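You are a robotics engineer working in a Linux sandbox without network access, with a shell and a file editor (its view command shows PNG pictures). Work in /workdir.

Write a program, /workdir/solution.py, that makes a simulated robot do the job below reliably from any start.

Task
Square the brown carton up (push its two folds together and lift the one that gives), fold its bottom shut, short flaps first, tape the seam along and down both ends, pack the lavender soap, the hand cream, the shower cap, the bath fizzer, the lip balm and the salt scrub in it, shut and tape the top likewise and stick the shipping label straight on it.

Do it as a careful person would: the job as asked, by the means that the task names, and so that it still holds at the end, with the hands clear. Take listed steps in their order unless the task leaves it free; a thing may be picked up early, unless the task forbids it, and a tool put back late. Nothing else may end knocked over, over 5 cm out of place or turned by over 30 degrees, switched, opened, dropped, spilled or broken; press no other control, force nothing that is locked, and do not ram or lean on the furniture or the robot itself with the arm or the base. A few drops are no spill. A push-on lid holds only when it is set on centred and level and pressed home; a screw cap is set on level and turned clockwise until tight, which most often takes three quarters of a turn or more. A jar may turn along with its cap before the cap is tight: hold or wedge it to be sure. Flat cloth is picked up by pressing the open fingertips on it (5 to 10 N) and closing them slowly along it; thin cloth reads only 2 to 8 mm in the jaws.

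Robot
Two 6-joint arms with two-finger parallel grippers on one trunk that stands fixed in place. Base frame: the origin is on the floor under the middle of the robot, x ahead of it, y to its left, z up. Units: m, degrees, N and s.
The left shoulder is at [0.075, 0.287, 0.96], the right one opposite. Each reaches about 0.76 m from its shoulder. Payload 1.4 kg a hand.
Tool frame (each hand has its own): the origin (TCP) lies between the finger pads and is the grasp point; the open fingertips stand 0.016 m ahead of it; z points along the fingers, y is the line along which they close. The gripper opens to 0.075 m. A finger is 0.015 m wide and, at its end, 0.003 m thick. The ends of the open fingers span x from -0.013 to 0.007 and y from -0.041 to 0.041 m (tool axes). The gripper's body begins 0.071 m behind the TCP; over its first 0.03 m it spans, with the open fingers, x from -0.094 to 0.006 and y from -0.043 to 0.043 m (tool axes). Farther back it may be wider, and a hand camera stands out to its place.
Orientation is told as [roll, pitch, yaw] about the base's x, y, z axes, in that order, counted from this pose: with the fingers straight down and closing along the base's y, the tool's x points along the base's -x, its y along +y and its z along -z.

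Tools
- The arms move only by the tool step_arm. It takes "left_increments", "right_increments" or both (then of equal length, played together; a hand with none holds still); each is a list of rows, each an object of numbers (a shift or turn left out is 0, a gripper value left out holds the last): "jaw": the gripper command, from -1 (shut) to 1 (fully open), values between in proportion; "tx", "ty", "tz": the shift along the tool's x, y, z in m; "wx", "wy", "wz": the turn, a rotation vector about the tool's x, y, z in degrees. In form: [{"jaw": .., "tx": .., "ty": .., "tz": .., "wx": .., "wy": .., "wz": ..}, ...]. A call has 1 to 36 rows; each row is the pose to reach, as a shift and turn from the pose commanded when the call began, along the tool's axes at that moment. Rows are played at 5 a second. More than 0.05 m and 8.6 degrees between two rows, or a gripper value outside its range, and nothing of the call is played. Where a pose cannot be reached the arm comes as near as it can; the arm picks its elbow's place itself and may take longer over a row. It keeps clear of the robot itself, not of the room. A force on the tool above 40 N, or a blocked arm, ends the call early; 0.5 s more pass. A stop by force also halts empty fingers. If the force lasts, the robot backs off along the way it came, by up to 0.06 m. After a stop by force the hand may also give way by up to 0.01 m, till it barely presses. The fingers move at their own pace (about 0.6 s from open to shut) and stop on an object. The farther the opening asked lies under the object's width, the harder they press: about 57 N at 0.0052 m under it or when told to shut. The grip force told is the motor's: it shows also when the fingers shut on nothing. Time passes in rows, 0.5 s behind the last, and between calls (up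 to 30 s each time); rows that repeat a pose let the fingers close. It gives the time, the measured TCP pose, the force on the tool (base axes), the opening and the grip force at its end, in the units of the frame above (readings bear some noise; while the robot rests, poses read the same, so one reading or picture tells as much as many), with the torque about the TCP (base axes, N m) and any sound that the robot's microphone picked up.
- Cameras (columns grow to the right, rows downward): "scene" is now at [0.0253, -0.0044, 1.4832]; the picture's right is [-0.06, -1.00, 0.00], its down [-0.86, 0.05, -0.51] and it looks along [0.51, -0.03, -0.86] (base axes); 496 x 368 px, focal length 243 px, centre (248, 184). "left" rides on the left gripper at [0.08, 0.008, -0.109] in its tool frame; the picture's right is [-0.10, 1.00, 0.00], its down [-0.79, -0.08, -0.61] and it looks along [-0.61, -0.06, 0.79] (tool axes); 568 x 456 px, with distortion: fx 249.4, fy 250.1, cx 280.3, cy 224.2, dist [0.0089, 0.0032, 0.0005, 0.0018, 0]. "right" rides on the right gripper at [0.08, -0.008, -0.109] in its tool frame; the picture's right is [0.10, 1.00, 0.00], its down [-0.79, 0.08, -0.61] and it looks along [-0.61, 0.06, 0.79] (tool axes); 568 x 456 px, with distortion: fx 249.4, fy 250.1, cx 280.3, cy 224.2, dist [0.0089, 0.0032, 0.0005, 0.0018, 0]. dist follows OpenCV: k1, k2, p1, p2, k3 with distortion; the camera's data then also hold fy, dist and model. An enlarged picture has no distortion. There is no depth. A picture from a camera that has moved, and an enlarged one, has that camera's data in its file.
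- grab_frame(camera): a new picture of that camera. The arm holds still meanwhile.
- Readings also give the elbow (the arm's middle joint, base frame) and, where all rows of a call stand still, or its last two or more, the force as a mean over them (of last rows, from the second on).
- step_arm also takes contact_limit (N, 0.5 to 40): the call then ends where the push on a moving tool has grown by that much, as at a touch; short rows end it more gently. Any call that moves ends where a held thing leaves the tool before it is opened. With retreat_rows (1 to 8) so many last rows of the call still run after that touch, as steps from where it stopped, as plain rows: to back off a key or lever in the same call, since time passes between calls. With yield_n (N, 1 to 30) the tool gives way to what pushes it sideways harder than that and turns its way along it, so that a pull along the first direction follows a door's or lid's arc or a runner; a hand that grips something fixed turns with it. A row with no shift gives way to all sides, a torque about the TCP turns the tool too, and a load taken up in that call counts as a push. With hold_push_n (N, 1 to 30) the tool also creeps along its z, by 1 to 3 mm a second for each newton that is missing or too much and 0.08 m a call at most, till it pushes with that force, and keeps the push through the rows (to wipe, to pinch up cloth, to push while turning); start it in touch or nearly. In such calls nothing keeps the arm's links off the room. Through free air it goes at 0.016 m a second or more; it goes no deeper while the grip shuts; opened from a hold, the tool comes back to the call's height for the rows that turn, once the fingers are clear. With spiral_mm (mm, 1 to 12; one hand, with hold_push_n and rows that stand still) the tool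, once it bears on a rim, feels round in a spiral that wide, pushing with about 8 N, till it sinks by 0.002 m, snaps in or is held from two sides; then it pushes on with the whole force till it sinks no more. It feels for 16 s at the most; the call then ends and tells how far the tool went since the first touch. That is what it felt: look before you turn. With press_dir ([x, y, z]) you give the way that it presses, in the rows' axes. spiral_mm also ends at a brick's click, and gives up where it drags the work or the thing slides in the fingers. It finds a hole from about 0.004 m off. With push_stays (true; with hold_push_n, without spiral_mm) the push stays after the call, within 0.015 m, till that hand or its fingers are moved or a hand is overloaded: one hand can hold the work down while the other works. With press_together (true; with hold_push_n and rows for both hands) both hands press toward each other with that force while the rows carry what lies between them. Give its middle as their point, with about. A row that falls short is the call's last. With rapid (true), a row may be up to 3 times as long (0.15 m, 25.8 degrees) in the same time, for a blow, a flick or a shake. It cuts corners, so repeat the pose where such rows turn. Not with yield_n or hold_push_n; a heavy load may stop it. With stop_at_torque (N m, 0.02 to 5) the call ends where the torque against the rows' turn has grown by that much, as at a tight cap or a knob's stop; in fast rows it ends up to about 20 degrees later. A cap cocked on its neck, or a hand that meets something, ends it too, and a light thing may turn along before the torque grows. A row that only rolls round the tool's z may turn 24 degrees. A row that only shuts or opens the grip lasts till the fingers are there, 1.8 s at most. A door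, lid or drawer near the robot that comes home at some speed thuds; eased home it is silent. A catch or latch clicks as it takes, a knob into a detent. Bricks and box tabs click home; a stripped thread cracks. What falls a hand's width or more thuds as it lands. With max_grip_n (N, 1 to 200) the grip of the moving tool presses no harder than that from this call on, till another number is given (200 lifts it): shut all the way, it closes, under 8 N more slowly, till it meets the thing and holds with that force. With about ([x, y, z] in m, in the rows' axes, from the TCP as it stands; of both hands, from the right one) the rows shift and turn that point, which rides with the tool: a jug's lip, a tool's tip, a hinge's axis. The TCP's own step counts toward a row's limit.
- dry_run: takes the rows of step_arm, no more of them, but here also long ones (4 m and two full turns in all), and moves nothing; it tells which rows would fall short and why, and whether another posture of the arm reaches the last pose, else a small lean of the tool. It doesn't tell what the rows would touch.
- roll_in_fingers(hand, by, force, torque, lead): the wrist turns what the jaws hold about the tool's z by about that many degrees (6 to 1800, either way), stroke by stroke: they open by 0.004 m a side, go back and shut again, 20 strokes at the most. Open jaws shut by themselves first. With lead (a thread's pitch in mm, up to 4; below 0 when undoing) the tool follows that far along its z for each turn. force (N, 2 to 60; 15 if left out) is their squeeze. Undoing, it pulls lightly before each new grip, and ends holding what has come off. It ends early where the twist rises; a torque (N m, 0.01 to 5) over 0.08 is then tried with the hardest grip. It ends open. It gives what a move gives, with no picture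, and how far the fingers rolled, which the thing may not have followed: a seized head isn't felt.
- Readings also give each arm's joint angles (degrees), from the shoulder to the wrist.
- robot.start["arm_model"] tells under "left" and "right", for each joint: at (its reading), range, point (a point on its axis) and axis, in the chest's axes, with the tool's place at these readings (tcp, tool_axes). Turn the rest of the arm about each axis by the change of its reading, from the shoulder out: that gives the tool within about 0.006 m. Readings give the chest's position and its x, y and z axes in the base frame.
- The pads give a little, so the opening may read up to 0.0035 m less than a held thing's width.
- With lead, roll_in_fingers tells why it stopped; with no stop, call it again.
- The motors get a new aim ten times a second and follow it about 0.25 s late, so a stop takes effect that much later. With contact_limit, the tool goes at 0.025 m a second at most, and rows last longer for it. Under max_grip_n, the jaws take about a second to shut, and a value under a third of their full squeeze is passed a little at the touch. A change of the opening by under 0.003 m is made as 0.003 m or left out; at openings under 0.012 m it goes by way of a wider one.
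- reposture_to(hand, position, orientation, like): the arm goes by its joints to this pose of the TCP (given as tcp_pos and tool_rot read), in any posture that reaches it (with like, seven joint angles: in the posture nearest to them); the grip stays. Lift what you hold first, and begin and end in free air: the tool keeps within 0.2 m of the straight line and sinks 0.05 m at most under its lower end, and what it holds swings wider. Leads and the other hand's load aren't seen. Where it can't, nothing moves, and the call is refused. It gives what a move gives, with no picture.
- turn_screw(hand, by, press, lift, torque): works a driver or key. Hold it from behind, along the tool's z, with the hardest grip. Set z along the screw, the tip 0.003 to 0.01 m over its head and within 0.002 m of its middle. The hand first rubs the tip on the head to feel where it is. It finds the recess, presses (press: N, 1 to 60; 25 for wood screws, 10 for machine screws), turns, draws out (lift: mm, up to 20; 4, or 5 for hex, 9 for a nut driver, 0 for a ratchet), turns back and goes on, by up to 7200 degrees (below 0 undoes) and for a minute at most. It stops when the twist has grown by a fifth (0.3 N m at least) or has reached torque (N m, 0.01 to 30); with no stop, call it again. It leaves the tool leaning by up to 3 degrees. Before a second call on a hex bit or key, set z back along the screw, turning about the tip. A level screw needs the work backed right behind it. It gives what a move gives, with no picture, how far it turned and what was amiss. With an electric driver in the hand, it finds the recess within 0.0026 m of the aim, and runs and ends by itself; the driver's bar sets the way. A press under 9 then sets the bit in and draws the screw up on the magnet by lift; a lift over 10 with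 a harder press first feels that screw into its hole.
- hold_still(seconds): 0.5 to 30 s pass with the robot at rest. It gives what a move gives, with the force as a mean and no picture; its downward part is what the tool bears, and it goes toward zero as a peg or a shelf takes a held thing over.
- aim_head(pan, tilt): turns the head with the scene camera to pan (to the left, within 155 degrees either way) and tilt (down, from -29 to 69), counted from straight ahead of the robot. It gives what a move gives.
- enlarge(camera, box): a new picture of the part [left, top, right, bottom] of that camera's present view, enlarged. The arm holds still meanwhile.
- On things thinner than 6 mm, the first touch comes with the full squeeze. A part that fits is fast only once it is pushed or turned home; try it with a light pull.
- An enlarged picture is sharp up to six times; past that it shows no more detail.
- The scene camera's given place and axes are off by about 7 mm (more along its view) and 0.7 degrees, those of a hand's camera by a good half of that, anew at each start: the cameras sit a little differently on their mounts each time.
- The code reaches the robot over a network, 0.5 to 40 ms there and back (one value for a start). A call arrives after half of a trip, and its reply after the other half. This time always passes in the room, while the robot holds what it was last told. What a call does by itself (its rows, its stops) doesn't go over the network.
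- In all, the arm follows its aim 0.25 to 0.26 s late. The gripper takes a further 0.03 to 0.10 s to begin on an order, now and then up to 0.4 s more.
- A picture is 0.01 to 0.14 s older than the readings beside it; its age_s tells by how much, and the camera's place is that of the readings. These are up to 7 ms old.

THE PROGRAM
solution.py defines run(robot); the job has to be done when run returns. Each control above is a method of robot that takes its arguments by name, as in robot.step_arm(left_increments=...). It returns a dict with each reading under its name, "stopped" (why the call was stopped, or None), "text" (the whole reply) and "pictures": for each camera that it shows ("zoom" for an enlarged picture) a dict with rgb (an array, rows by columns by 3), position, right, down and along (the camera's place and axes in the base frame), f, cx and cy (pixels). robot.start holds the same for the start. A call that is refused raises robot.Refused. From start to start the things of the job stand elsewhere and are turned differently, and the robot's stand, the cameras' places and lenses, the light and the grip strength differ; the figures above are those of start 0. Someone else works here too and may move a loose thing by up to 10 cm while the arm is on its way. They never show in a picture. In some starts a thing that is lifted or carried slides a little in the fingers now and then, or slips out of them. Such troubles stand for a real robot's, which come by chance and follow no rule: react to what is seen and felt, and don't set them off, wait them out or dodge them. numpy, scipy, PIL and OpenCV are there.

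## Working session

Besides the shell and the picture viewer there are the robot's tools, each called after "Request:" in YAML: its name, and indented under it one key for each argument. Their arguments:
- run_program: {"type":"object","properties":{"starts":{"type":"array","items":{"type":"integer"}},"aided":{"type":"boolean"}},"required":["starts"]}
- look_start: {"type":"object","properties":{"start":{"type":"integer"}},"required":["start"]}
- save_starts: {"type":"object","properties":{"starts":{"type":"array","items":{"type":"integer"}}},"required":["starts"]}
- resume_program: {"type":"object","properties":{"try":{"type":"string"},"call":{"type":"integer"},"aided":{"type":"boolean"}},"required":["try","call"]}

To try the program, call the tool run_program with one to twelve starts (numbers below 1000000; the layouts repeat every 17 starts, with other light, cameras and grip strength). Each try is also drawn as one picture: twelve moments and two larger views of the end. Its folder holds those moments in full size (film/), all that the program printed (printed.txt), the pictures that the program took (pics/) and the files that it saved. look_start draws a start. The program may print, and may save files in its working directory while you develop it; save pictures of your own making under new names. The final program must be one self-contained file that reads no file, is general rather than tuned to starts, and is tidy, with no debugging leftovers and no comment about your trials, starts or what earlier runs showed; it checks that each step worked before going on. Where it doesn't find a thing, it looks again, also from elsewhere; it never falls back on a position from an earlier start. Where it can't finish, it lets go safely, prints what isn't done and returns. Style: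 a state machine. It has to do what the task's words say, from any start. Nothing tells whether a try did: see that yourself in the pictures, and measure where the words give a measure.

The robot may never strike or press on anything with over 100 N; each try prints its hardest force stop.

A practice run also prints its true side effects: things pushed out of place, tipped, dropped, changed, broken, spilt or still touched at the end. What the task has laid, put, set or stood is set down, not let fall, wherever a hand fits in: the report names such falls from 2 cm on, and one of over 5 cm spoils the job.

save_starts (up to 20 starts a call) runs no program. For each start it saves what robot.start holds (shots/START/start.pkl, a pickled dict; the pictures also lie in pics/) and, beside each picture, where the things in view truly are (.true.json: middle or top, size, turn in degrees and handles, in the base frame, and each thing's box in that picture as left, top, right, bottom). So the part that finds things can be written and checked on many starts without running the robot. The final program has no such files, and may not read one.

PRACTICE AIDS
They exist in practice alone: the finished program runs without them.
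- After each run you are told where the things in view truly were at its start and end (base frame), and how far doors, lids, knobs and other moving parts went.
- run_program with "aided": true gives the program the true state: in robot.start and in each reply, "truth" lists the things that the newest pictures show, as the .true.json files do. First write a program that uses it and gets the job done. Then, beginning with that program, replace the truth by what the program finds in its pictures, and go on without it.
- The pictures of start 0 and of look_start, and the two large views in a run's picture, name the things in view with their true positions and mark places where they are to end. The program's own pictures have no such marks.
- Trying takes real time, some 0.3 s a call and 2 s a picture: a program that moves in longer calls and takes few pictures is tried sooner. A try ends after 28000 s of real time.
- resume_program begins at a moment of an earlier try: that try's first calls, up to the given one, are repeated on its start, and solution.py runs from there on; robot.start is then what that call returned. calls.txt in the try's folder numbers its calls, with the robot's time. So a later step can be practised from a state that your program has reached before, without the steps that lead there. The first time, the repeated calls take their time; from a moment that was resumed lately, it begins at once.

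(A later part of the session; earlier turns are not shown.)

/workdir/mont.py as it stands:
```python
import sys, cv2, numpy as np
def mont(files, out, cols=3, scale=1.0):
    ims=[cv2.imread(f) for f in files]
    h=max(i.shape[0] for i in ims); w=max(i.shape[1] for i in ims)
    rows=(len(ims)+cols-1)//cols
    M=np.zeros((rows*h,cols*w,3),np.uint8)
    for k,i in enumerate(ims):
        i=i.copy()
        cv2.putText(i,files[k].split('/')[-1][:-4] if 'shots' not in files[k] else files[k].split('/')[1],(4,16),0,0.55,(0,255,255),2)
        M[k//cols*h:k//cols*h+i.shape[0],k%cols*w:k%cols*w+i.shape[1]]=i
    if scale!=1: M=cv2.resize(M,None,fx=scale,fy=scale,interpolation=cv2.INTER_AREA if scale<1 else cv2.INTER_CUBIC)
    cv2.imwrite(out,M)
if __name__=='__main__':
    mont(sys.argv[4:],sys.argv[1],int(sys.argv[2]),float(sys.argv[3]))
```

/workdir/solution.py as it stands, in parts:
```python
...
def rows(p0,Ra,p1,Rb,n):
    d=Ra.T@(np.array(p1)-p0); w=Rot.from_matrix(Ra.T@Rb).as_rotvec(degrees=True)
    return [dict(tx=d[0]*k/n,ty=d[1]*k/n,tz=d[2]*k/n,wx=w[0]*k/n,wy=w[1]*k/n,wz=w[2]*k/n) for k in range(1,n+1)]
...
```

```bash
cd /workdir; ls -R runs/003_start3; head -c 9000 runs/003_start3/printed.txt | cut -c1-700; cat runs/003_start3/calls.txt | cut -c1-300; python3 mont.py pics/m.png 3 1.3 runs/003_start3/pics/00[3-9]*.png
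```

```text
runs/003_start3:
calls.txt
film
film.png
pics
printed.txt
solution.py

runs/003_start3/film:
00_0s.png
01_0s.png
02_6s.png
03_6s.png
04_6s.png
05_6s.png
06_6s.png
07_6s.png
08_6s.png
09_6s.png
10_6s.png
11_6s.png

runs/003_start3/pics:
000_left.json
000_left.png
000_right.json
000_right.png
000_scene.json
000_scene.png
004_scene.json
004_scene.png
005_zoom.json
005_zoom.png
006_zoom.json
006_zoom.png
007_zoom.json
007_zoom.png
008_zoom.json
008_zoom.png
009_zoom.json
009_zoom.png
[{"name": "lavender soap", "centre": [0.388, -0.121, 0.758], "size": [0.075, 0.048, 0.028], "yaw": -168.0, "tilt": 0, "foot_top_z": [0.744, 0.772]}, {"name": "brown carton inside", "top": [0.351, 0.253, 0.818], "size": [0.208, 0.138], "yaw": -79.0}, {"name": "hand cream", "centre": [0.387, -0.207, 0.759], "size": [0.1, 0.032, 0.03], "yaw": -174.0, "tilt": 0, "foot_top_z": [0.744, 0.774]}, {"name": "shower cap", "centre": [0.421, -0.288, 0.757], "size": [0.06, 0.045, 0.026], "yaw": -168.0, "tilt": 0, "foot_top_z": [0.744, 0.77]}, {"name": "bath fizzer", "centre": [0.307, -0.306, 0.762], "size": [0.042, 0.042, 0.036], "yaw": -174.0, "tilt": 0, "foot_top_z": [0.744, 0.78]}, {"name": "lip balm",
t: 4.6
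left_tcp_pos: [0.0981, 0.6206, 0.9996]
left_tool_rot: [0.1, 0.0, 59.9]
left_force: [0.0, 2.5, 1.7]
left_wrist_torque: [-0.01, -0.01, -0.01]
left_width: 0.075
left_finger_force: 0.1
left_joint angles: [-80.5, 20.7, 0.0, 75.5, 83.7, 90.1, -20.5]
left_elbow: [0.079, 0.4121, 1.207]
right_tcp_pos: [0.0991, -0.6201, 0.9994]
right_tool_rot: [-0.2, -0.3, -60.1]
right_force: [-0.2, 3.5, -1.8]
right_wrist_torque: [-0.03, -0.01, -0.03]
right_width: 0.075
right_finger_force: 0.0
right_joint angles: [-80.3, 20.4, 0.0, 76.0, 83.3, 90.1, -20.2]
right_elbow: [0.0789, -0.4102, 1.2081]
left joints allow a turn about the tool's z of: [100.0, -140.0]
right joints allow a turn about the tool's z of: [140.0, -100.0]
chest position: [0.0, -0.0, 0.96]
chest axes: [[1.0, 0.0, 0.0], [0.0, 1.0, 0.0], [0.0, 0.0, 1.0]]
head pan, tilt: [7.2, 60.6]
dict_keys(['stopped', 'text', 't', 'left_tcp_pos', 'left_tool_rot', 'left_force', 'left_wrist_torque', 'left_width', 'left_finger_force', 'left_joint angles', 'left_elbow', 'right_tcp_pos', 'right_tool_rot', 'right_force', 'right_wrist_torque', 'right_width', 'right_finger_force', 'right_joint angles', 'right_elbow', "left joints allow a turn about the tool's z of", "right joints allow a turn about the tool's z of", 'chest position', 'chest axes', 'head pan, tilt', 'truth', 'pictures'])
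dict_keys([])
t: 5.7
left_tcp_pos: [0.0981, 0.6203, 0.9993]
left_tool_rot: [0.1, 0.0, 59.9]
left_force: [-0.2, 1.2, 0.4]
left_wrist_torque: [0.0, 0.02, -0.02]
left_width: 0.075
left_finger_force: 0.0
left_joint angles: [-80.4, 20.7, 0.0, 75.6, 83.7, 90.1, -20.5]
left_elbow: [0.079, 0.4121, 1.207]
right_tcp_pos: [0.0991, -0.6202, 0.9994]
right_tool_rot: [-0.2, -0.3, -60.1]
right_force: [-0.8, 4.0, -1.2]
right_wrist_torque: [-0.02, 0.02, -0.05]
right_width: 0.075
right_finger_force: 0.0
right_joint angles: [-80.3, 20.4, 0.0, 76.0, 83.3, 90.1, -20.2]
right_elbow: [0.0789, -0.4102, 1.2081]
chest position: [0.0, -0.0, 0.96]
chest axes: [[1.0, 0.0, 0.0], [0.0, 1.0, 0.0], [0.0, 0.0, 1.0]]
head pan, tilt: [0.0, 55.1]
dict_keys([])
taken
{'name': 'lavender soap', 'centre': [0.388, -0.121, 0.758], 'size': [0.075, 0.048, 0.028], 'yaw': -168.0, 'tilt': 0, 'foot_top_z': [0.744, 0.772]}
{'name': 'brown carton inside', 'top': [0.351, 0.253, 0.818], 'size': [0.208, 0.138], 'yaw': -79.0}
{'name': 'hand cream', 'centre': [0.387, -0.207, 0.759], 'size': [0.1, 0.032, 0.03], 'yaw': -174.0, 'tilt': 0, 'foot_top_z': [0.744, 0.774]}
{'name': 'shower cap', 'centre': [0.421, -0.288, 0.757], 'size': [0.06, 0.045, 0.026], 'yaw': -168.0, 'tilt': 0, 'foot_top_z': [0.744, 0.77]}
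{'name': 'bath fizzer', 'centre': [0.307, -0.306, 0.762], 'size': [0.042, 0.042, 0.036], 'yaw': -174.0, 'tilt': 0, 'foot_top_z': [0.744, 0.78]}
{'name': 'lip balm', 'centre': [0.286, -0.224, 0.754], 'size': [0.04, 0.04, 0.02], 'yaw': -171.0, 'tilt': 0, 'foot_top_z': [0.744, 0.764]}
{'name': 'salt scrub', 'centre': [0.285, -0.141, 0.762], 'size': [0.048, 0.048, 0.036], 'yaw': -171.0, 'tilt': 0, 'foot_top_z': [0.744, 0.78]}
{'name': 'shipping label', 'centre': [0.543, 0.332, 0.815], 'size': [0.076, 0.114, 0.0], 'yaw': -82.0, 'tilt': 0, 'foot_top_z': [0.814, 0.816]}
{'name': 'red tape gun', 'centre': [0.348, 0.509, 0.769], 'size': [0.307, 0.125, 0.058], 'yaw': 3.0, 'tilt': 0, 'foot_top_z': [0.74, 0.798], 'handles': [[0.256, 0.487, 0.769]]}
3.29 times; it has an f, cx and cy of its own {'position': array([3.0700e-02, 1.0000e-04, 1.4888e+00]), 'right': array([ 3.e-04, -1.e+00,  0.e+00]), 'down': array([-8.198e-01, -3.000e-04, -5.726e-01]), 'along': array([ 5.726e-01,  2.000e-04, -8.198e-01]), 'f': 825.9, 'cx': 294.0, 'cy': 407.4, 'age_s': 0.034, 'rgb': (368, 496, 3)}
4.49 times; it has an f, cx and cy of its own {'position': array([3.0700e-02, 1.0000e-04, 1.4888e+00]), 'right': array([ 3.e-04, -1.e+00,  0.e+00]), 'down': array([-8.198e-01, -3.000e-04, -5.727e-01]), 'along': array([ 5.727e-01,  2.000e-04, -8.198e-01]), 'f': 1128.1, 'cx': 948.1, 'cy': 26.9, 'age_s': 0.021, 'rgb': (368, 496, 3)}
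7.08 times; it has an f, cx and cy of its own {'position': array([3.0700e-02, 1.0000e-04, 1.4888e+00]), 'right': array([ 3.e-04, -1.e+00,  0.e+00]), 'down': array([-8.198e-01, -3.000e-04, -5.727e-01]), 'along': array([ 5.727e-01,  2.000e-04, -8.198e-01]), 'f': 1779.0, 'cx': 920.3, 'cy': 226.5, 'age_s': 0.041, 'rgb': (368, 496, 3)}
3.29 times; it has an f, cx and cy of its own {'position': array([3.0700e-02, 1.0000e-04, 1.4888e+00]), 'right': array([ 3.e-04, -1.e+00,  0.e+00]), 'down': array([-8.198e-01, -2.000e-04, -5.727e-01]), 'along': array([ 5.727e-01,  2.000e-04, -8.198e-01]), 'f': 825.9, 'cx': 405.7, 'cy': 26.3, 'age_s': 0.038, 'rgb': (368, 496, 3)}
4.09 times; it has an f, cx and cy of its own {'position': array([3.0700e-02, 1.0000e-04, 1.4888e+00]), 'right': array([ 3.e-04, -1.e+00,  0.e+00]), 'down': array([-8.198e-01, -2.000e-04, -5.727e-01]), 'along': array([ 5.727e-01,  2.000e-04, -8.198e-01]), 'f': 1027.8, 'cx': -21.9, 'cy': -12.3, 'age_s': 0.024, 'rgb': (368, 496, 3)}
1 4.6 s step_arm
2 5.7 s aim_head
3 5.8 s grab_frame
4 5.8 s enlarge
5 5.8 s enlarge
6 5.8 s enlarge
7 5.9 s enlarge
8 5.9 s enlarge
```

View /workdir/pics/m.png

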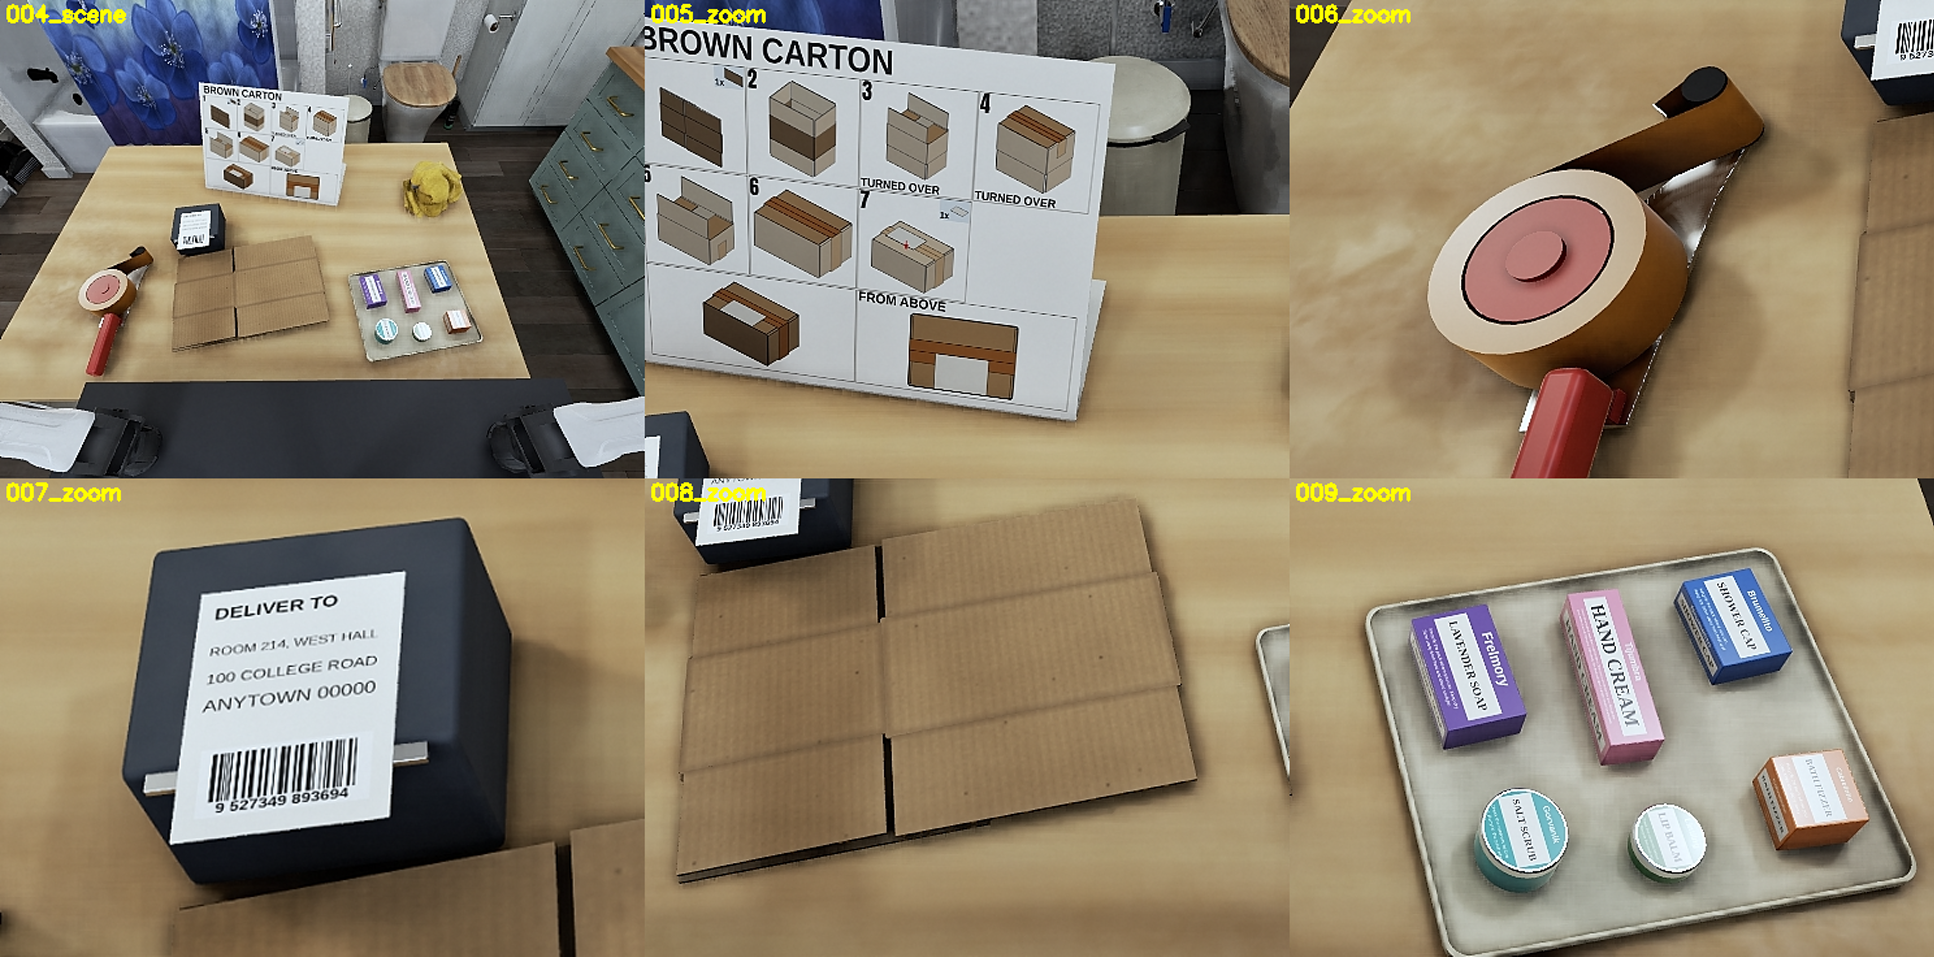

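```bash
cd /workdir; python3 - <<'E'
import json,glob
import numpy as np
for s in [15,8]:
    T={}
    for c in ['scene','left','right']:
        for t in json.load(open(f'shots/{s}/pics/000_{c}.true.json'))['things']:
            T[t['name']]=t
    for n in T:
        if 'carton' in n: print(s,{k:v for k,v in T[n].items() if k!='box'})
E
python3 -c "
import cv2
print(cv2.imread('/workdir/runs/003_start3/film.png').shape, cv2.imread('/workdir/runs/003_start3/film/05_6s.png').shape)"; python3 -c "import mujoco" ; pip list 2>/dev/null
```

```text
15 {'name': 'brown carton', 'centre': [0.29, 0.23, 0.742], 'size': [0.22, 0.101, 0.004], 'yaw': -90.0, 'tilt': 0, 'foot_top_z': [0.74, 0.743]}
15 {'name': 'brown carton inside', 'top': [0.245, 0.23, 0.818], 'size': [0.208, 0.138], 'yaw': -90.0}
15 {'name': 'brown carton left wall', 'centre': [0.29, 0.265, 0.748], 'moves': 'turns', 'axis': [-1.0, 0.0, 0.0], 'pivot': [0.29, 0.19, 0.749], 'now': 2.0, 'shut_open': [90.0, 0.0]}
15 {'name': 'brown carton left top flap', 'centre': [0.375, 0.265, 0.748], 'handles': [[0.405, 0.265, 0.748]], 'moves': 'turns', 'axis': [0.0, 1.0, -0.03], 'pivot': [0.337, 0.265, 0.748], 'now': 0.0, 'shut_open': [90.0, 0.0]}
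15 {'name': 'brown carton front top flap', 'centre': [0.379, 0.23, 0.742], 'handles': [[0.409, 0.23, 0.742]], 'moves': 'turns', 'axis': [0.0, -1.0, 0.0], 'pivot': [0.341, 0.23, 0.742], 'now': 0.0, 'shut_open': [90.0, 0.0]}
15 {'name': 'brown carton left bottom flap', 'centre': [0.205, 0.265, 0.748], 'handles': [[0.175, 0.241, 0.749]], 'moves': 'turns', 'axis': [0.0, -1.0, 0.03], 'pivot': [0.243, 0.265, 0.748], 'now': 0.0, 'shut_open': [90.0, 0.0]}
15 {'name': 'brown carton right wall', 'centre': [0.29, 0.045, 0.744], 'moves': 'turns', 'axis': [-1.0, 0.0, 0.0], 'pivot': [0.29, 0.12, 0.743], 'now': 2.0, 'shut_open': [90.0, 0.0]}
15 {'name': 'brown carton right top flap', 'centre': [0.375, 0.045, 0.744], 'handles': [[0.405, 0.045, 0.744]], 'moves': 'turns', 'axis': [0.0, -1.0, 0.03], 'pivot': [0.337, 0.045, 0.744], 'now': -0.0, 'shut_open': [90.0, 0.0]}
15 {'name': 'brown carton front bottom flap', 'centre': [0.201, 0.23, 0.742], 'handles': [[0.171, 0.266, 0.742]], 'moves': 'turns', 'axis': [0.0, 1.0, 0.0], 'pivot': [0.239, 0.23, 0.742], 'now': 0.0, 'shut_open': [90.0, 0.0]}
8 {'name': 'brown carton', 'centre': [0.396, 0.1, 0.742], 'size': [0.22, 0.101, 0.004], 'yaw': -68.0, 'tilt': 0, 'foot_top_z': [0.74, 0.743]}
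8 {'name': 'brown carton inside', 'top': [0.355, 0.083, 0.818], 'size': [0.208, 0.138], 'yaw': -68.0}
8 {'name': 'brown carton left bottom flap', 'centre': [0.304, 0.1, 0.748], 'handles': [[0.285, 0.067, 0.749]], 'moves': 'turns', 'axis': [0.38, -0.92, 0.03], 'pivot': [0.339, 0.115, 0.748], 'now': 0.0, 'shut_open': [90.0, 0.0]}
8 {'name': 'brown carton front bottom flap', 'centre': [0.314, 0.066, 0.742], 'handles': [[0.273, 0.088, 0.742]], 'moves': 'turns', 'axis': [-0.38, 0.93, 0.0], 'pivot': [0.349, 0.081, 0.742], 'now': 0.0, 'shut_open': [90.0, 0.0]}
8 {'name': 'brown carton left wall', 'centre': [0.383, 0.132, 0.748], 'moves': 'turns', 'axis': [-0.93, -0.38, 0.0], 'pivot': [0.411, 0.063, 0.749], 'now': 2.0, 'shut_open': [90.0, 0.0]}
8 {'name': 'brown carton right bottom flap', 'centre': [0.387, -0.103, 0.744], 'handles': [[0.351, -0.093, 0.744]], 'moves': 'turns', 'axis': [-0.38, 0.92, -0.03], 'pivot': [0.423, -0.089, 0.744], 'now': -0.0, 'shut_open': [90.0, 0.0]}
8 {'name': 'brown carton back bottom flap', 'centre': [0.37, -0.072, 0.751], 'handles': [[0.356, -0.117, 0.751]], 'moves': 'turns', 'axis': [0.38, -0.93, 0.0], 'pivot': [0.406, -0.058, 0.751], 'now': 0.0, 'shut_open': [90.0, 0.0]}
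8 {'name': 'brown carton back wall', 'centre': [0.453, -0.039, 0.751], 'moves': 'turns', 'axis': [-0.93, -0.38, 0.0], 'pivot': [0.494, -0.141, 0.749], 'now': 178.0, 'shut_open': [90.0, 0.0]}
(1000, 1280, 3) (400, 640, 3)
```

View /workdir/runs/003_start3/film.png

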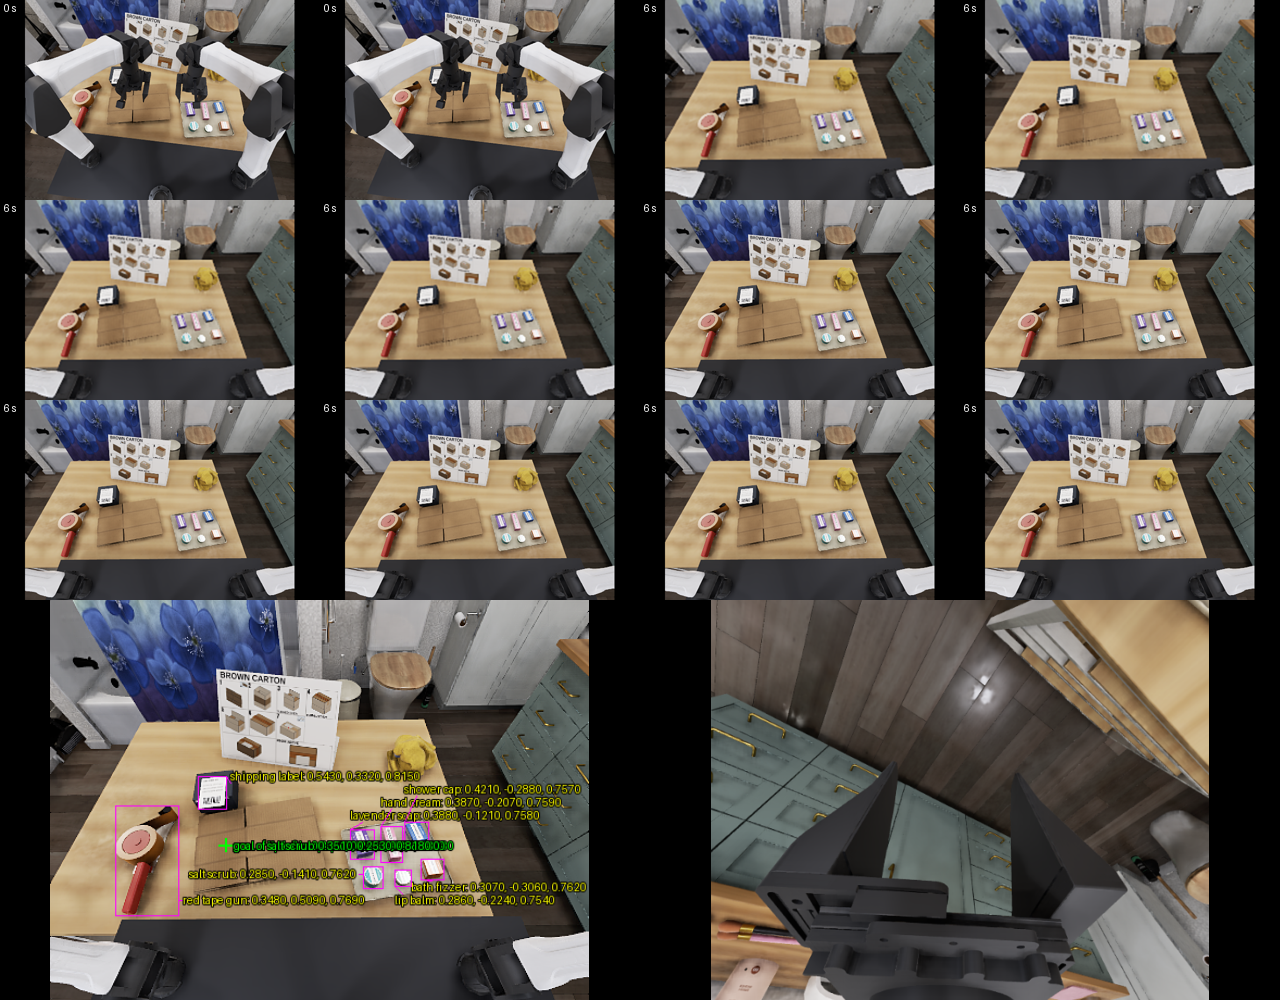

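```bash
cd /workdir; python3 - <<'E'
import pickle, numpy as np
from scipy.spatial.transform import Rotation as Rot
np.set_printoptions(precision=4,suppress=True)
for s in [0,1,5,9]:
  d=pickle.load(open(f'shots/{s}/start.pkl','rb'))
  for h in ['left','right']:
    m=d['arm_model'][h]
    at=np.array(m['at']); P=np.array(m['point']); A=np.array(m['axis'])
    q=np.array([0,0,0,90,0,90,0.])
    R=np.eye(3); t=np.zeros(3); pts=[];axs=[]
    for i in range(7):
        pts.append(R@P[i]+t); axs.append(R@A[i])
        if i==2: continue
        Ri=Rot.from_rotvec(A[i]/np.linalg.norm(A[i])*np.radians(q[i]-at[i])).as_matrix()
        t=R@(P[i]-Ri@P[i])+t; R=R@Ri
    print(s,h,np.array(pts).tolist().__repr__()[:0]); 
    if s<1: print(np.hstack([pts,axs]))
    print(R@m['tcp']+t, (R@np.array(m['tool_axes']).T).T.round(3).tolist(), pts[4], pts[5])
E
```

```text
0 left 
[[ 0.06    0.3    -0.0409  0.      0.     -1.    ]
 [ 0.08    0.3     0.     -0.      1.      0.    ]
 [ 0.08    0.3     0.      0.      0.      0.    ]
 [ 0.08    0.3     0.264  -0.      1.     -0.    ]
 [ 0.325   0.3     0.324  -0.      1.     -0.    ]
 [ 0.3991  0.3     0.3635  0.0001  0.      1.    ]
 [ 0.4343  0.3     0.324  -1.      0.      0.0002]]
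[0.5654 0.3    0.2799] [[-0.0, -0.0, -1.0], [0.0, 1.0, -0.0], [1.0, -0.0, -0.0]] [0.325 0.3   0.324] [0.3991 0.3    0.3635]
0 right 
[[ 0.06   -0.3    -0.0409  0.      0.      1.    ]
 [ 0.0799 -0.3     0.      0.      1.      0.    ]
 [ 0.0799 -0.3     0.      0.      0.      0.    ]
 [ 0.08   -0.3     0.264   0.      1.      0.    ]
 [ 0.325  -0.3     0.324   0.      1.      0.    ]
 [ 0.399  -0.3     0.3635  0.0002 -0.     -1.    ]
 [ 0.4343 -0.3     0.324   1.      0.0001  0.0002]]
[ 0.5653 -0.3     0.2801] [[0.0, -0.0, -1.0], [-0.0, 1.0, -0.0], [1.0, 0.0, 0.0]] [ 0.325 -0.3    0.324] [ 0.399  -0.3     0.3635]
1 left 
[0.5653 0.3    0.2801] [[-0.0, 0.0, -1.0], [-0.0, 1.0, -0.0], [1.0, 0.0, -0.0]] [0.325 0.3   0.324] [0.399  0.3001 0.3635]
1 right 
[ 0.5653 -0.3     0.28  ] [[0.0, -0.0, -1.0], [-0.0, 1.0, -0.0], [1.0, 0.0, 0.0]] [ 0.325  -0.3     0.3241] [ 0.399  -0.3     0.3635]
5 left 
[0.5653 0.3001 0.28  ] [[-0.0, -0.0, -1.0], [-0.0, 1.0, -0.0], [1.0, 0.0, -0.0]] [0.325  0.3    0.3241] [0.3991 0.3    0.3636]
5 right 
[ 0.5653 -0.3     0.2801] [[-0.0, 0.0, -1.0], [0.0, 1.0, 0.0], [1.0, -0.0, -0.0]] [ 0.325 -0.3    0.324] [ 0.399  -0.3     0.3636]
9 left 
[0.5653 0.3    0.28  ] [[-0.0, 0.0, -1.0], [0.0, 1.0, 0.0], [1.0, -0.0, -0.0]] [0.325 0.3   0.324] [0.399  0.3    0.3636]
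9 right 
[ 0.5654 -0.3     0.28  ] [[-0.0, -0.0, -1.0], [0.0, 1.0, -0.0], [1.0, 0.0, -0.0]] [ 0.325  -0.2999  0.324 ] [ 0.3991 -0.3     0.3635]
```

```bash
mkdir -p /workdir/dev; cd /workdir/dev; cat > base.py <<'E'
import numpy as np, cv2, json, time
from scipy.spatial.transform import Rotation as Rot
np.set_printoptions(precision=4, suppress=True, linewidth=160)
HANDS = ('left', 'right')
SIDE = {'left': 1.0, 'right': -1.0}
R0 = np.diag([-1., 1, -1])
T0 = np.array([[0., 0, 1], [0, 1, 0], [-1, 0, 0]])
X, Y, Z = np.eye(3)
TABLE = 0.74
def V(*a): return np.array(a, float)
def unit(v): return np.asarray(v, float) / np.linalg.norm(v)
def turn(axis, deg): return Rot.from_rotvec(unit(axis) * np.radians(deg)).as_matrix()
def rpy(r, p, y): return Rot.from_euler('xyz', [r, p, y], degrees=True).as_matrix() @ R0
def to_rpy(R): return Rot.from_matrix(R @ R0).as_euler('xyz', degrees=True)
def pose(p, R=np.eye(3)):
    T = np.eye(4); T[:3, :3] = R; T[:3, 3] = p
    return T
def inv(T): return pose(-T[:3, :3].T @ T[:3, 3], T[:3, :3].T)
def at(T, p): return np.asarray(p, float) @ T[:3, :3].T + T[:3, 3]
def shifted(T, d): return pose(T[:3, 3] + d, T[:3, :3])
def about(T, point, axis, deg):
    R = turn(axis, deg)
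    return pose(point + R @ (T[:3, 3] - point), R @ T[:3, :3])
def axes(z, x=None, y=None):
    z = unit(z)
    if x is None: x = np.cross(y, z)
    x = unit(x - z * (np.dot(x, z)))
    return np.column_stack([x, np.cross(z, x), z])
def gap(A, B):
    return np.linalg.norm(A[:3, 3] - B[:3, 3]), np.degrees(Rot.from_matrix(A[:3, :3].T @ B[:3, :3]).magnitude())
def blend(A, B, s):
    w = Rot.from_matrix(A[:3, :3].T @ B[:3, :3]).as_rotvec()
    return pose(A[:3, 3] + s * (B[:3, 3] - A[:3, 3]), A[:3, :3] @ Rot.from_rotvec(w * s).as_matrix())
def wrap(d): return (d + 180) % 360 - 180
LIM = np.array([[-148, 173], [-88, 118], [2, 175], [-88, 88], [2, 178], [-118, 118.]])
def fk(hand, q, chain=False):
    s = SIDE[hand]
    R = turn(Z, -s * q[0]); p = V(0.06, 0.3 * s, 0.96) + R @ V(0.02, 0, 0); pts = [p]
    R = R @ turn(Y, q[1]); p = p + R @ V(0, 0, 0.264); pts.append(p)
    R = R @ turn(Y, q[2] - 90); p = p + R @ V(0.245, 0, 0.06); pts.append(p)
    R = R @ turn(Y, q[3]); p = p + R @ V(0.074, 0, 0); pts.append(p)
    R = R @ turn(Z, s * (q[4] - 90)) @ turn(X, -s * q[5]) @ T0
    T = pose(p + R @ V(0.044, 0, 0.1663), R)
    return (T, pts) if chain else T
def ik(hand, T):
    s = SIDE[hand]; R = T[:3, :3]
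    w = T[:3, 3] - R @ V(0.044, 0, 0.1663) - V(0.06, 0.3 * s, 0.96)
    a = np.degrees(np.arctan2(w[1], w[0]))
    M = turn(Z, -a) @ R @ T0.T
    psi = np.degrees(np.arcsin(np.clip(M[1, 0], -1, 1)))
    phi = np.degrees(np.arctan2(-M[2, 0], M[0, 0]))
    rho = np.degrees(np.arctan2(-M[1, 2], M[1, 1]))
    r = np.hypot(w[0], w[1]) - 0.02 - 0.074 * np.cos(np.radians(phi)); h = w[2] + 0.074 * np.sin(np.radians(phi))
    d = np.hypot(r, h); l1, l2 = 0.264, np.hypot(0.245, 0.06)
    c = (l1 * l1 + d * d - l2 * l2) / (2 * l1 * d); e = (l1 * l1 + l2 * l2 - d * d) / (2 * l1 * l2)
    q2 = np.degrees(np.arctan2(r, h) - np.arccos(np.clip(c, -1, 1)))
    q4 = 180 - np.degrees(np.arccos(np.clip(e, -1, 1))) + np.degrees(np.arctan2(0.06, 0.245))
    q = V(-s * a, q2, q4, wrap(phi - q2 - q4 + 90), 90 + s * psi, -s * rho)
    room = min(np.min(q - LIM[:, 0]), np.min(LIM[:, 1] - q), (l1 + l2 - d) * 1000)
    return q, room
CAM = {}
for h, sg in SIDE.items():
    CAM[h] = pose([0.08, 0.008 * sg, -0.109], axes([-0.611, -0.063 * sg, 0.789], x=V(-0.1 * sg, 0.995, 0)))
def cam_pose(pic): return pose(pic['position'], np.column_stack([pic['right'], pic['down'], pic['along']]))
def proj(pic, p):
    d = at(inv(cam_pose(pic)), p)
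    return np.stack([pic['cx'] + pic['f'] * d[..., 0] / d[..., 2], pic['cy'] + pic.get('fy', pic['f']) * d[..., 1] / d[..., 2]], -1)
class Rig:
    def __init__(self, robot):
        self.robot = robot; self.last = robot.start
        self.cmd = {h: self.tcp(h) for h in HANDS}
        self.jaw = {h: self.last[h + '_width'] / 0.0375 - 1 for h in HANDS}
        self.truth = {}; self.n = 0
    def tcp(self, h): return pose(self.last[h + '_tcp_pos'], rpy(*self.last[h + '_tool_rot']))
    def force(self, h): return np.array(self.last[h + '_force'])
    def joints(self, h): return np.delete(self.last[h + '_joint angles'], 2)
    def width(self, h): return self.last[h + '_width']
    def call(self, name, **kw):
        r = getattr(self.robot, name)(**kw); self.n += 1
        if 'left_tcp_pos' in r: self.last = r
        if 'truth' in r and r['pictures']:
            for t in r['truth']: self.truth[t['name']] = t
        return r
    def play(self, paths, jaws={}, **kw):
        n = max(len(p) for p in paths.values())
        for a in range(0, n, 36):
            args = {}; ends = {}
            for h, P in paths.items():
                Ti = inv(self.cmd[h]); rows = []
                for k in range(a, min(a + 36, n)):
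                    ends[h] = P[min(k, len(P) - 1)]
                    D = Ti @ ends[h]; w = Rot.from_matrix(D[:3, :3]).as_rotvec(degrees=True)
                    rows.append(dict(zip(('tx', 'ty', 'tz', 'wx', 'wy', 'wz'), map(float, (*D[:3, 3], *w)))))
                    if h in jaws: rows[-1]['jaw'] = float(jaws[h])
                args[h + '_increments'] = rows
            r = self.call('step_arm', **args, **kw)
            self.jaw.update(jaws)
            self.cmd.update(ends)
            extra = [l for l in r['text'].split('\n') if not l.startswith(('t:', 'left_', 'right_', 'chest', 'head', 'left joints', 'right joints'))]
            if extra or r['stopped']: print('   call', self.n, 'stopped:', r['stopped'], '|', extra)
            if r['stopped']:
                for h in paths: self.cmd[h] = self.tcp(h)
                return r
        return r
    def go(self, left=None, right=None, v=0.2, w=40, jaws={}, rest=0, **kw):
        goals = {h: (g if isinstance(g, list) else [g]) for h, g in zip(HANDS, (left, right)) if g is not None}
        m = max(len(g) for g in goals.values()); paths = {h: [] for h in goals}; cur = dict(self.cmd)
        for i in range(m):
            nxt = {h: g[min(i, len(g) - 1)] for h, g in goals.items()}
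            n = int(np.ceil(max(max(np.array(gap(cur[h], nxt[h])) * 5 / (v, w)) for h in goals) - 1e-6)) or 1
            for h in goals:
                paths[h] += [blend(cur[h], nxt[h], k / n) for k in range(1, n + 1)]; cur[h] = nxt[h]
        for h in goals: paths[h] += [paths[h][-1]] * rest
        return self.play(paths, jaws, **kw)
    def swing(self, left=None, right=None, jaws={}, v=0.22, w=40, **kw):
        paths = {}
        for h, g in zip(HANDS, (left, right)):
            if g is None: continue
            qa = ik(h, self.cmd[h])[0]; qb, room = ik(h, g)
            if room < 0: print('   UNREACHABLE', h, qb, room)
            fine = [fk(h, qa + (qb - qa) * s) for s in np.linspace(0, 1, 11)]
            n = int(np.ceil(10 * max(max(np.array(gap(a, b)) * 5 / (v, w)) for a, b in zip(fine, fine[1:])))) or 1
            paths[h] = [fk(h, qa + (qb - qa) * k / n) for k in range(1, n)] + [g]
        return self.play(paths, jaws, **kw)
    def grip(self, h, width, n=4, **kw):
        return self.play({h: [self.cmd[h]] * n}, {h: np.clip(width / 0.0375 - 1, -1, 1)}, **kw)
    def look(self, cam='scene'): return self.call('grab_frame', camera=cam)['pictures'][cam]
    def zoom(self, cam, pic, p, times):
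        u, v = proj(pic, p); H, W = pic['rgb'].shape[:2]; a, b = W / times / 2, H / times / 2
        u = np.clip(u, a, W - a); v = np.clip(v, b, H - b)
        return self.call('enlarge', camera=cam, box=[int(u - a), int(v - b), int(u + a), int(v + b)])['pictures']['zoom']
    def show(self, tag='', hands=HANDS):
        for h in hands:
            T = self.tcp(h); C = self.cmd[h]
            print(f'[{self.n}] t={self.last["t"]} {tag} {h[0]} p', T[:3, 3], 'off', ((T[:3, 3] - C[:3, 3]) * 1000).round(1), Rot.from_matrix(T[:3, :3] @ C[:3, :3].T).as_rotvec(degrees=True).round(1), 'F', self.force(h), 'M', self.last[h + '_wrist_torque'], 'w', self.width(h))
PARK = {h: pose([0.1, 0.62 * s, 1.0], rpy(0, 0, 60 * s)) for h, s in SIDE.items()}
def view_pose(h, eye, target, lo=-180, hi=180):
    best = None
    for spin in np.arange(lo, hi, 10):
        Rc = axes(np.array(target) - eye, x=V(0.01, 0.02, 1) + X * 0.3) @ turn(Z, spin) @ turn(X, -20)
        T = pose(eye, Rc) @ inv(CAM[h]); room = ik(h, T)[1]
        low = at(T, [[0, 0.04, 0.016], [0, -0.04, 0.016], [-0.1, 0.045, -0.07], [-0.1, -0.045, -0.07]])[:, 2].min()
        if low > 0.82 and (best is None or room > best[0]): best = room, T
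    return best
E
cat > mk.sh <<'E'
#!/bin/bash
cd /workdir/dev; cat "$@" > ../solution.py; python3 -m py_compile ../solution.py
E
chmod +x mk.sh
python3 - <<'E'
exec(open('base.py').read())
import pickle
for s in range(3):
    d=pickle.load(open(f'../shots/{s}/start.pkl','rb'))
    for h in HANDS:
        q=np.delete(d[h+'_joint angles'],2); T=pose(d[h+'_tcp_pos'],rpy(*d[h+'_tool_rot']))
        print(gap(fk(h,q),T), ik(h,T), q)
        print((inv(T)@cam_pose(d['pictures'][h]))[:3].ravel(), gap(inv(T)@cam_pose(d['pictures'][h]),CAM[h]))
for eye in [[0.38,0.52,1.08],[0.25,0.40,0.95],[0.40,0.33,0.92],[0.56,0.40,0.92],[0.58,0.5,0.98],[0.42,0.68,0.95],[0.2,0.6,0.95]]:
    print(eye,view_pose('left',V(*eye),[0.42,0.5,0.77]))
E
```

```text
(np.float64(0.00032418077788771516), np.float64(0.0866416790217621)) (array([40.9655, 10.9171, 85.1537, 83.723 , 89.9135, 40.6655]), np.float64(4.27700035983969)) [41.  10.9 85.1 83.8 90.  40.7]
[-0.0982 -0.7868 -0.6093  0.0807  0.9952 -0.0794 -0.0578  0.0077 -0.0029 -0.6122  0.7908 -0.1093] (np.float64(0.000768797346497055), np.float64(0.3270414190269248))
(np.float64(0.0004174155106786444), np.float64(0.044978917994407265)) (array([-35.2799,   4.6364,  94.3366,  80.6822,  90.491 , -35.0814]), np.float64(7.317815447801479)) [-35.2   4.7  94.3  80.7  90.5 -35. ]
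[ 0.0971 -0.7871 -0.6092  0.0804  0.9952  0.0752  0.0614 -0.0079 -0.0024 -0.6122  0.7907 -0.1088] (np.float64(0.0004238120625174843), np.float64(0.27750753607320844))
(np.float64(0.000506379928954192), np.float64(0.039865369837755904)) (array([44.0251, 17.1008, 90.0948, 72.531 , 89.5696, 43.7265]), np.float64(15.468956507934365)) [44.1 17.  90.2 72.5 89.6 43.8]
[-0.0981 -0.7865 -0.6096  0.0801  0.9952 -0.0774 -0.0602  0.0086  0.0001 -0.6126  0.7903 -0.1091] (np.float64(0.0006601486292619358), np.float64(0.21315468915876598))
(np.float64(0.00019059173512534609), np.float64(0.04900260262992459)) (array([19.1171, 17.6739, 89.3062, 72.8285, 89.7483, 18.8172]), np.float64(15.171530329848565)) [19.1 17.7 89.3 72.8 89.7 18.8]
[ 0.0966 -0.7871 -0.6093  0.0803  0.9953  0.0763  0.0593 -0.0076 -0.0002 -0.6121  0.7908 -0.109 ] (np.float64(0.0004670855255753312), np.float64(0.30337928456232643))
(np.float64(0.00039773286182385006), np.float64(0.10426439859667443)) (array([14.363 , 11.1808, 86.1066, 82.4216, 90.0729, 14.0628]), np.float64(5.578436306354149)) [14.3 11.2 86.1 82.4 90.1 14.1]
[-0.0964 -0.7875 -0.6087  0.0805  0.9953 -0.0758 -0.0594  0.007   0.0006 -0.6116  0.7912 -0.1091] (np.float64(0.0011324929013693328), np.float64(0.33301552248656396))
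(np.float64(0.00029065030661962047), np.float64(0.04828109702215209)) (array([-25.4672,   5.0631,  95.2039,  79.7439,  90.4471, -25.1679]), np.float64(8.256122334570193)) [-25.5   5.1  95.2  79.7  90.4 -25.2]
[ 0.0974 -0.7868 -0.6096  0.08    0.9952  0.0772  0.0594 -0.0084  0.0004 -0.6124  0.7906 -0.1089] (np.float64(0.00040288611331305515), np.float64(0.2636959016734168))
[0.38, 0.52, 1.08] (np.float64(23.8716686385373), array([[-0.366 ,  0.9294,  0.0481,  0.4071],
       [ 0.9082,  0.3454,  0.2363,  0.4703],
       [ 0.203 ,  0.1302, -0.9705,  0.9569],
       [ 0.    ,  0.    ,  0.    ,  1.    ]]))
[0.25, 0.4, 0.95] (np.float64(49.42991754806032), array([[-0.7684, -0.4951,  0.4054,  0.3596],
       [-0.4037,  0.8666,  0.2932,  0.4573],
       [-0.4965,  0.0617, -0.8658,  0.8949],
       [ 0.    ,  0.    ,  0.    ,  1.    ]]))
[0.4, 0.33, 0.92] (np.float64(48.533127693011835), array([[-0.0188, -0.9984,  0.0525,  0.4152],
       [-0.8588,  0.043 ,  0.5105,  0.454 ],
       [-0.512 , -0.0355, -0.8583,  0.8677],
       [ 0.    ,  0.    ,  0.    ,  1.    ]]))
[0.56, 0.4, 0.92] (np.float64(-11.601340870975605), array([[ 0.6754, -0.5862, -0.4475,  0.4619],
       [-0.5266, -0.8081,  0.2639,  0.4774],
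       [-0.5163,  0.0575, -0.8545,  0.8677],
       [ 0.    ,  0.    ,  0.    ,  1.    ]]))
[0.58, 0.5, 0.98] (np.float64(-21.55456491992794), array([[ 0.5302,  0.7235, -0.4421,  0.4836],
       [ 0.8476, -0.4645,  0.2566,  0.4639],
       [-0.0197, -0.5107, -0.8595,  0.892 ],
       [ 0.    ,  0.    ,  0.    ,  1.    ]]))
[0.42, 0.68, 0.95] (np.float64(-9.32795478985264), array([[ 0.9371,  0.1666,  0.3067,  0.3771],
       [ 0.3352, -0.6741, -0.6582,  0.5868],
       [ 0.0971,  0.7196, -0.6875,  0.8615],
       [ 0.    ,  0.    ,  0.    ,  1.    ]]))
[0.2, 0.6, 0.95] (np.float64(40.93025646776644), array([[-0.7024,  0.4436,  0.5566,  0.3133],
       [ 0.4157,  0.8905, -0.1851,  0.5395],
       [-0.5777,  0.1014, -0.8099,  0.9071],
       [ 0.    ,  0.    ,  0.    ,  1.    ]]))
```

```bash
cd /workdir/dev; cat > e1.py <<'E'
def run(robot):
    g=Rig(robot)
    g.swing(PARK['left'],PARK['right'])
    g.call('aim_head',pan=0,tilt=55)
    pic=g.look()
    for p in [[0.80,0.16,0.92],[0.78,0.0,0.92],[0.77,0.14,0.80],[0.75,0.0,0.80]]:
        g.zoom('scene',pic,p,6)
    for eye,tg in [([0.38,0.52,1.08],[0.38,0.51,0.77]),([0.40,0.33,0.92],[0.45,0.5,0.77]),([0.53,0.38,0.92],[0.47,0.5,0.77]),([0.38,0.68,0.93],[0.46,0.5,0.77]),([0.49,0.5,1.0],[0.48,0.5,0.77]),([0.33,0.3,0.88],[0.5,0.33,0.8]),([0.2,0.3,0.86],[0.35,0.3,0.74])]:
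        room,T=view_pose('left',V(*eye),tg)
        print(room)
        g.swing(T); g.show('view',['left'])
        pic=g.look('left')
        g.zoom('left',pic,tg,2.2)
    print(g.truth['red tape gun'])
E
./mk.sh base.py e1.py
```

```text
(no output)
```

Request:
run_program:
  starts: [3]
  aided: true

```text
start 3: the program crashed; ended at 27 s after 25 calls; force stops 0; side effects: none; picture: runs/004_start3/film.png
truly, at the start (base frame, m): lavender soap middle [0.388, -0.121, 0.758], turned -168.0 degrees; brown carton inside top [0.351, 0.253, 0.818], turned -79.0 degrees; hand cream middle [0.387, -0.207, 0.759], turned -174.0 degrees; shower cap middle [0.421, -0.288, 0.757], turned -168.0 degrees; bath fizzer middle [0.307, -0.306, 0.762], turned -174.0 degrees; lip balm middle [0.286, -0.224, 0.754], turned -171.0 degrees; salt scrub middle [0.285, -0.141, 0.762], turned -171.0 degrees; shipping label middle [0.543, 0.332, 0.815], turned -82.0 degrees; brown carton back bottom flap middle [0.335, 0.097, 0.751], turned to 0.0 degrees (shut 90.0, open 0.0); gift tray middle [0.353, -0.213, 0.745], turned -171.0 degrees; brown carton right bottom flap middle [0.345, 0.063, 0.744], turned to -0.0 degrees (shut 90.0, open 0.0); brown carton front bottom flap middle [0.307, 0.244, 0.742], turned to 0.0 degrees (shut 90.0, open 0.0); brown carton back wall middle [0.422, 0.113, 0.751], turned to 178.0 degrees (shut 90.0, open 0.0); brown carton left bottom flap middle [0.305, 0.28, 0.748], turned to 0.0 degrees (shut 90.0, open 0.0); brown carton right wall middle [0.429, 0.079, 0.744], turned to 2.0 degrees (shut 90.0, open 0.0); brown carton left wall middle [0.388, 0.295, 0.748], turned to 2.0 degrees (shut 90.0, open 0.0)
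truly, at the end (base frame, m): lavender soap middle [0.388, -0.121, 0.758], turned -168.0 degrees; brown carton inside top [0.351, 0.253, 0.818], turned -79.0 degrees; hand cream middle [0.387, -0.207, 0.759], turned -174.0 degrees; shower cap middle [0.421, -0.288, 0.757], turned -168.0 degrees; bath fizzer middle [0.307, -0.306, 0.762], turned -174.0 degrees; lip balm middle [0.286, -0.224, 0.754], turned -171.0 degrees; salt scrub middle [0.285, -0.141, 0.762], turned -171.0 degrees; shipping label middle [0.543, 0.332, 0.815], turned -82.0 degrees; brown carton left top flap middle [0.472, 0.311, 0.748], turned to 0.0 degrees (shut 90.0, open 0.0); brown carton front top flap middle [0.482, 0.277, 0.742], turned to 0.0 degrees (shut 90.0, open 0.0); brown carton left wall middle [0.388, 0.295, 0.748], turned to 2.0 degrees (shut 90.0, open 0.0); label feeder middle [0.569, 0.336, 0.777], turned -82.0 degrees; brown carton left bottom flap middle [0.305, 0.28, 0.748], turned to 0.0 degrees (shut 90.0, open 0.0); brown carton front bottom flap middle [0.307, 0.244, 0.742], turned to 0.0 degrees (shut 90.0, open 0.0); brown carton back top flap middle [0.51, 0.13, 0.751], turned to 0.0 degrees (shut 90.0, open 0.0); brown carton back wall middle [0.422, 0.113, 0.751], turned to 178.0 degrees (shut 90.0, open 0.0)
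truly, parts that move: brown carton back bottom flap turns from 90 (shut) to 0 (open) degrees: 0 at the start, 0 to 0 on the way, 0 at the end; brown carton right bottom flap turns from 90 (shut) to 0 (open) degrees: -0 at the start, -0 to -0 on the way, -0 at the end; brown carton front bottom flap turns from 90 (shut) to 0 (open) degrees: 0 at the start, 0 to 0 on the way, 0 at the end; brown carton back wall turns from 90 (shut) to 0 (open) degrees: 178 at the start, 178 to 178 on the way, 178 at the end; brown carton left bottom flap turns from 90 (shut) to 0 (open) degrees: 0 at the start, 0 to 0 on the way, 0 at the end; brown carton right wall turns from 90 (shut) to 0 (open) degrees: 2 at the start, 2 to 2 on the way, 2 at the end; brown carton left wall turns from 90 (shut) to 0 (open) degrees: 2 at the start, 2 to 2 on the way, 2 at the end; brown carton left top flap turns from 90 (shut) to 0 (open) degrees: 0 at the start, 0 to 0 on the way, 0 at the end
21.737381514058143
[8] t=9.5 view l p [0.3853 0.4726 0.9519] off [-0.7 -0.7 -1.1] [-0.2 -0.2  0.2] F [2.6 0.8 0.6] M [-0.05, 0.03, 0.04] w 0.075
54.2204310405796
[11] t=14.3 view l p [0.4338 0.4501 0.8695] off [-1.  -0.8 -0.3] [-0.4  0.2 -0.5] F [ 0.  -0.5  1.1] M [-0.02, -0.01, -0.04] w 0.075
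13.731319736931766
[14] t=16.0 view l p [0.4813 0.4873 0.8539] off [-0.2  0.2  1.1] [ 0.  -0.1 -0.5] F [-2.7 -1.6 -0.1] M [-0.02, 0.01, -0.01] w 0.075
3.0957812543086334
[17] t=21.8 view l p [0.4229 0.5615 0.8799] off [-1.2  0.2 -1.9] [0.1 0.5 0.4] F [3.  3.  0.5] M [0.03, 0.0, 0.01] w 0.075
23.8933185675171
[20] t=24.0 view l p [0.4876 0.4574 0.8704] off [-0.3  0.3 -1.1] [-0.5  0.3 -0.3] F [-0.7 -0.1 -0.4] M [-0.07, -0.01, -0.02] w 0.075
42.517182069780375
[23] t=27.2 view l p [0.4634 0.3006 0.8575] off [-0.4 -0.2 -1.7] [ 0.1  0.7 -0.3] F [ 3.2  0.  -0.7] M [0.0, 0.05, -0.08] w 0.075
Traceback (most recent call last):
  File "solution.py", line 153, in run
    room,T=view_pose('left',V(*eye),tg)
    ^^^^^^
TypeError: cannot unpack non-iterable NoneType object
```

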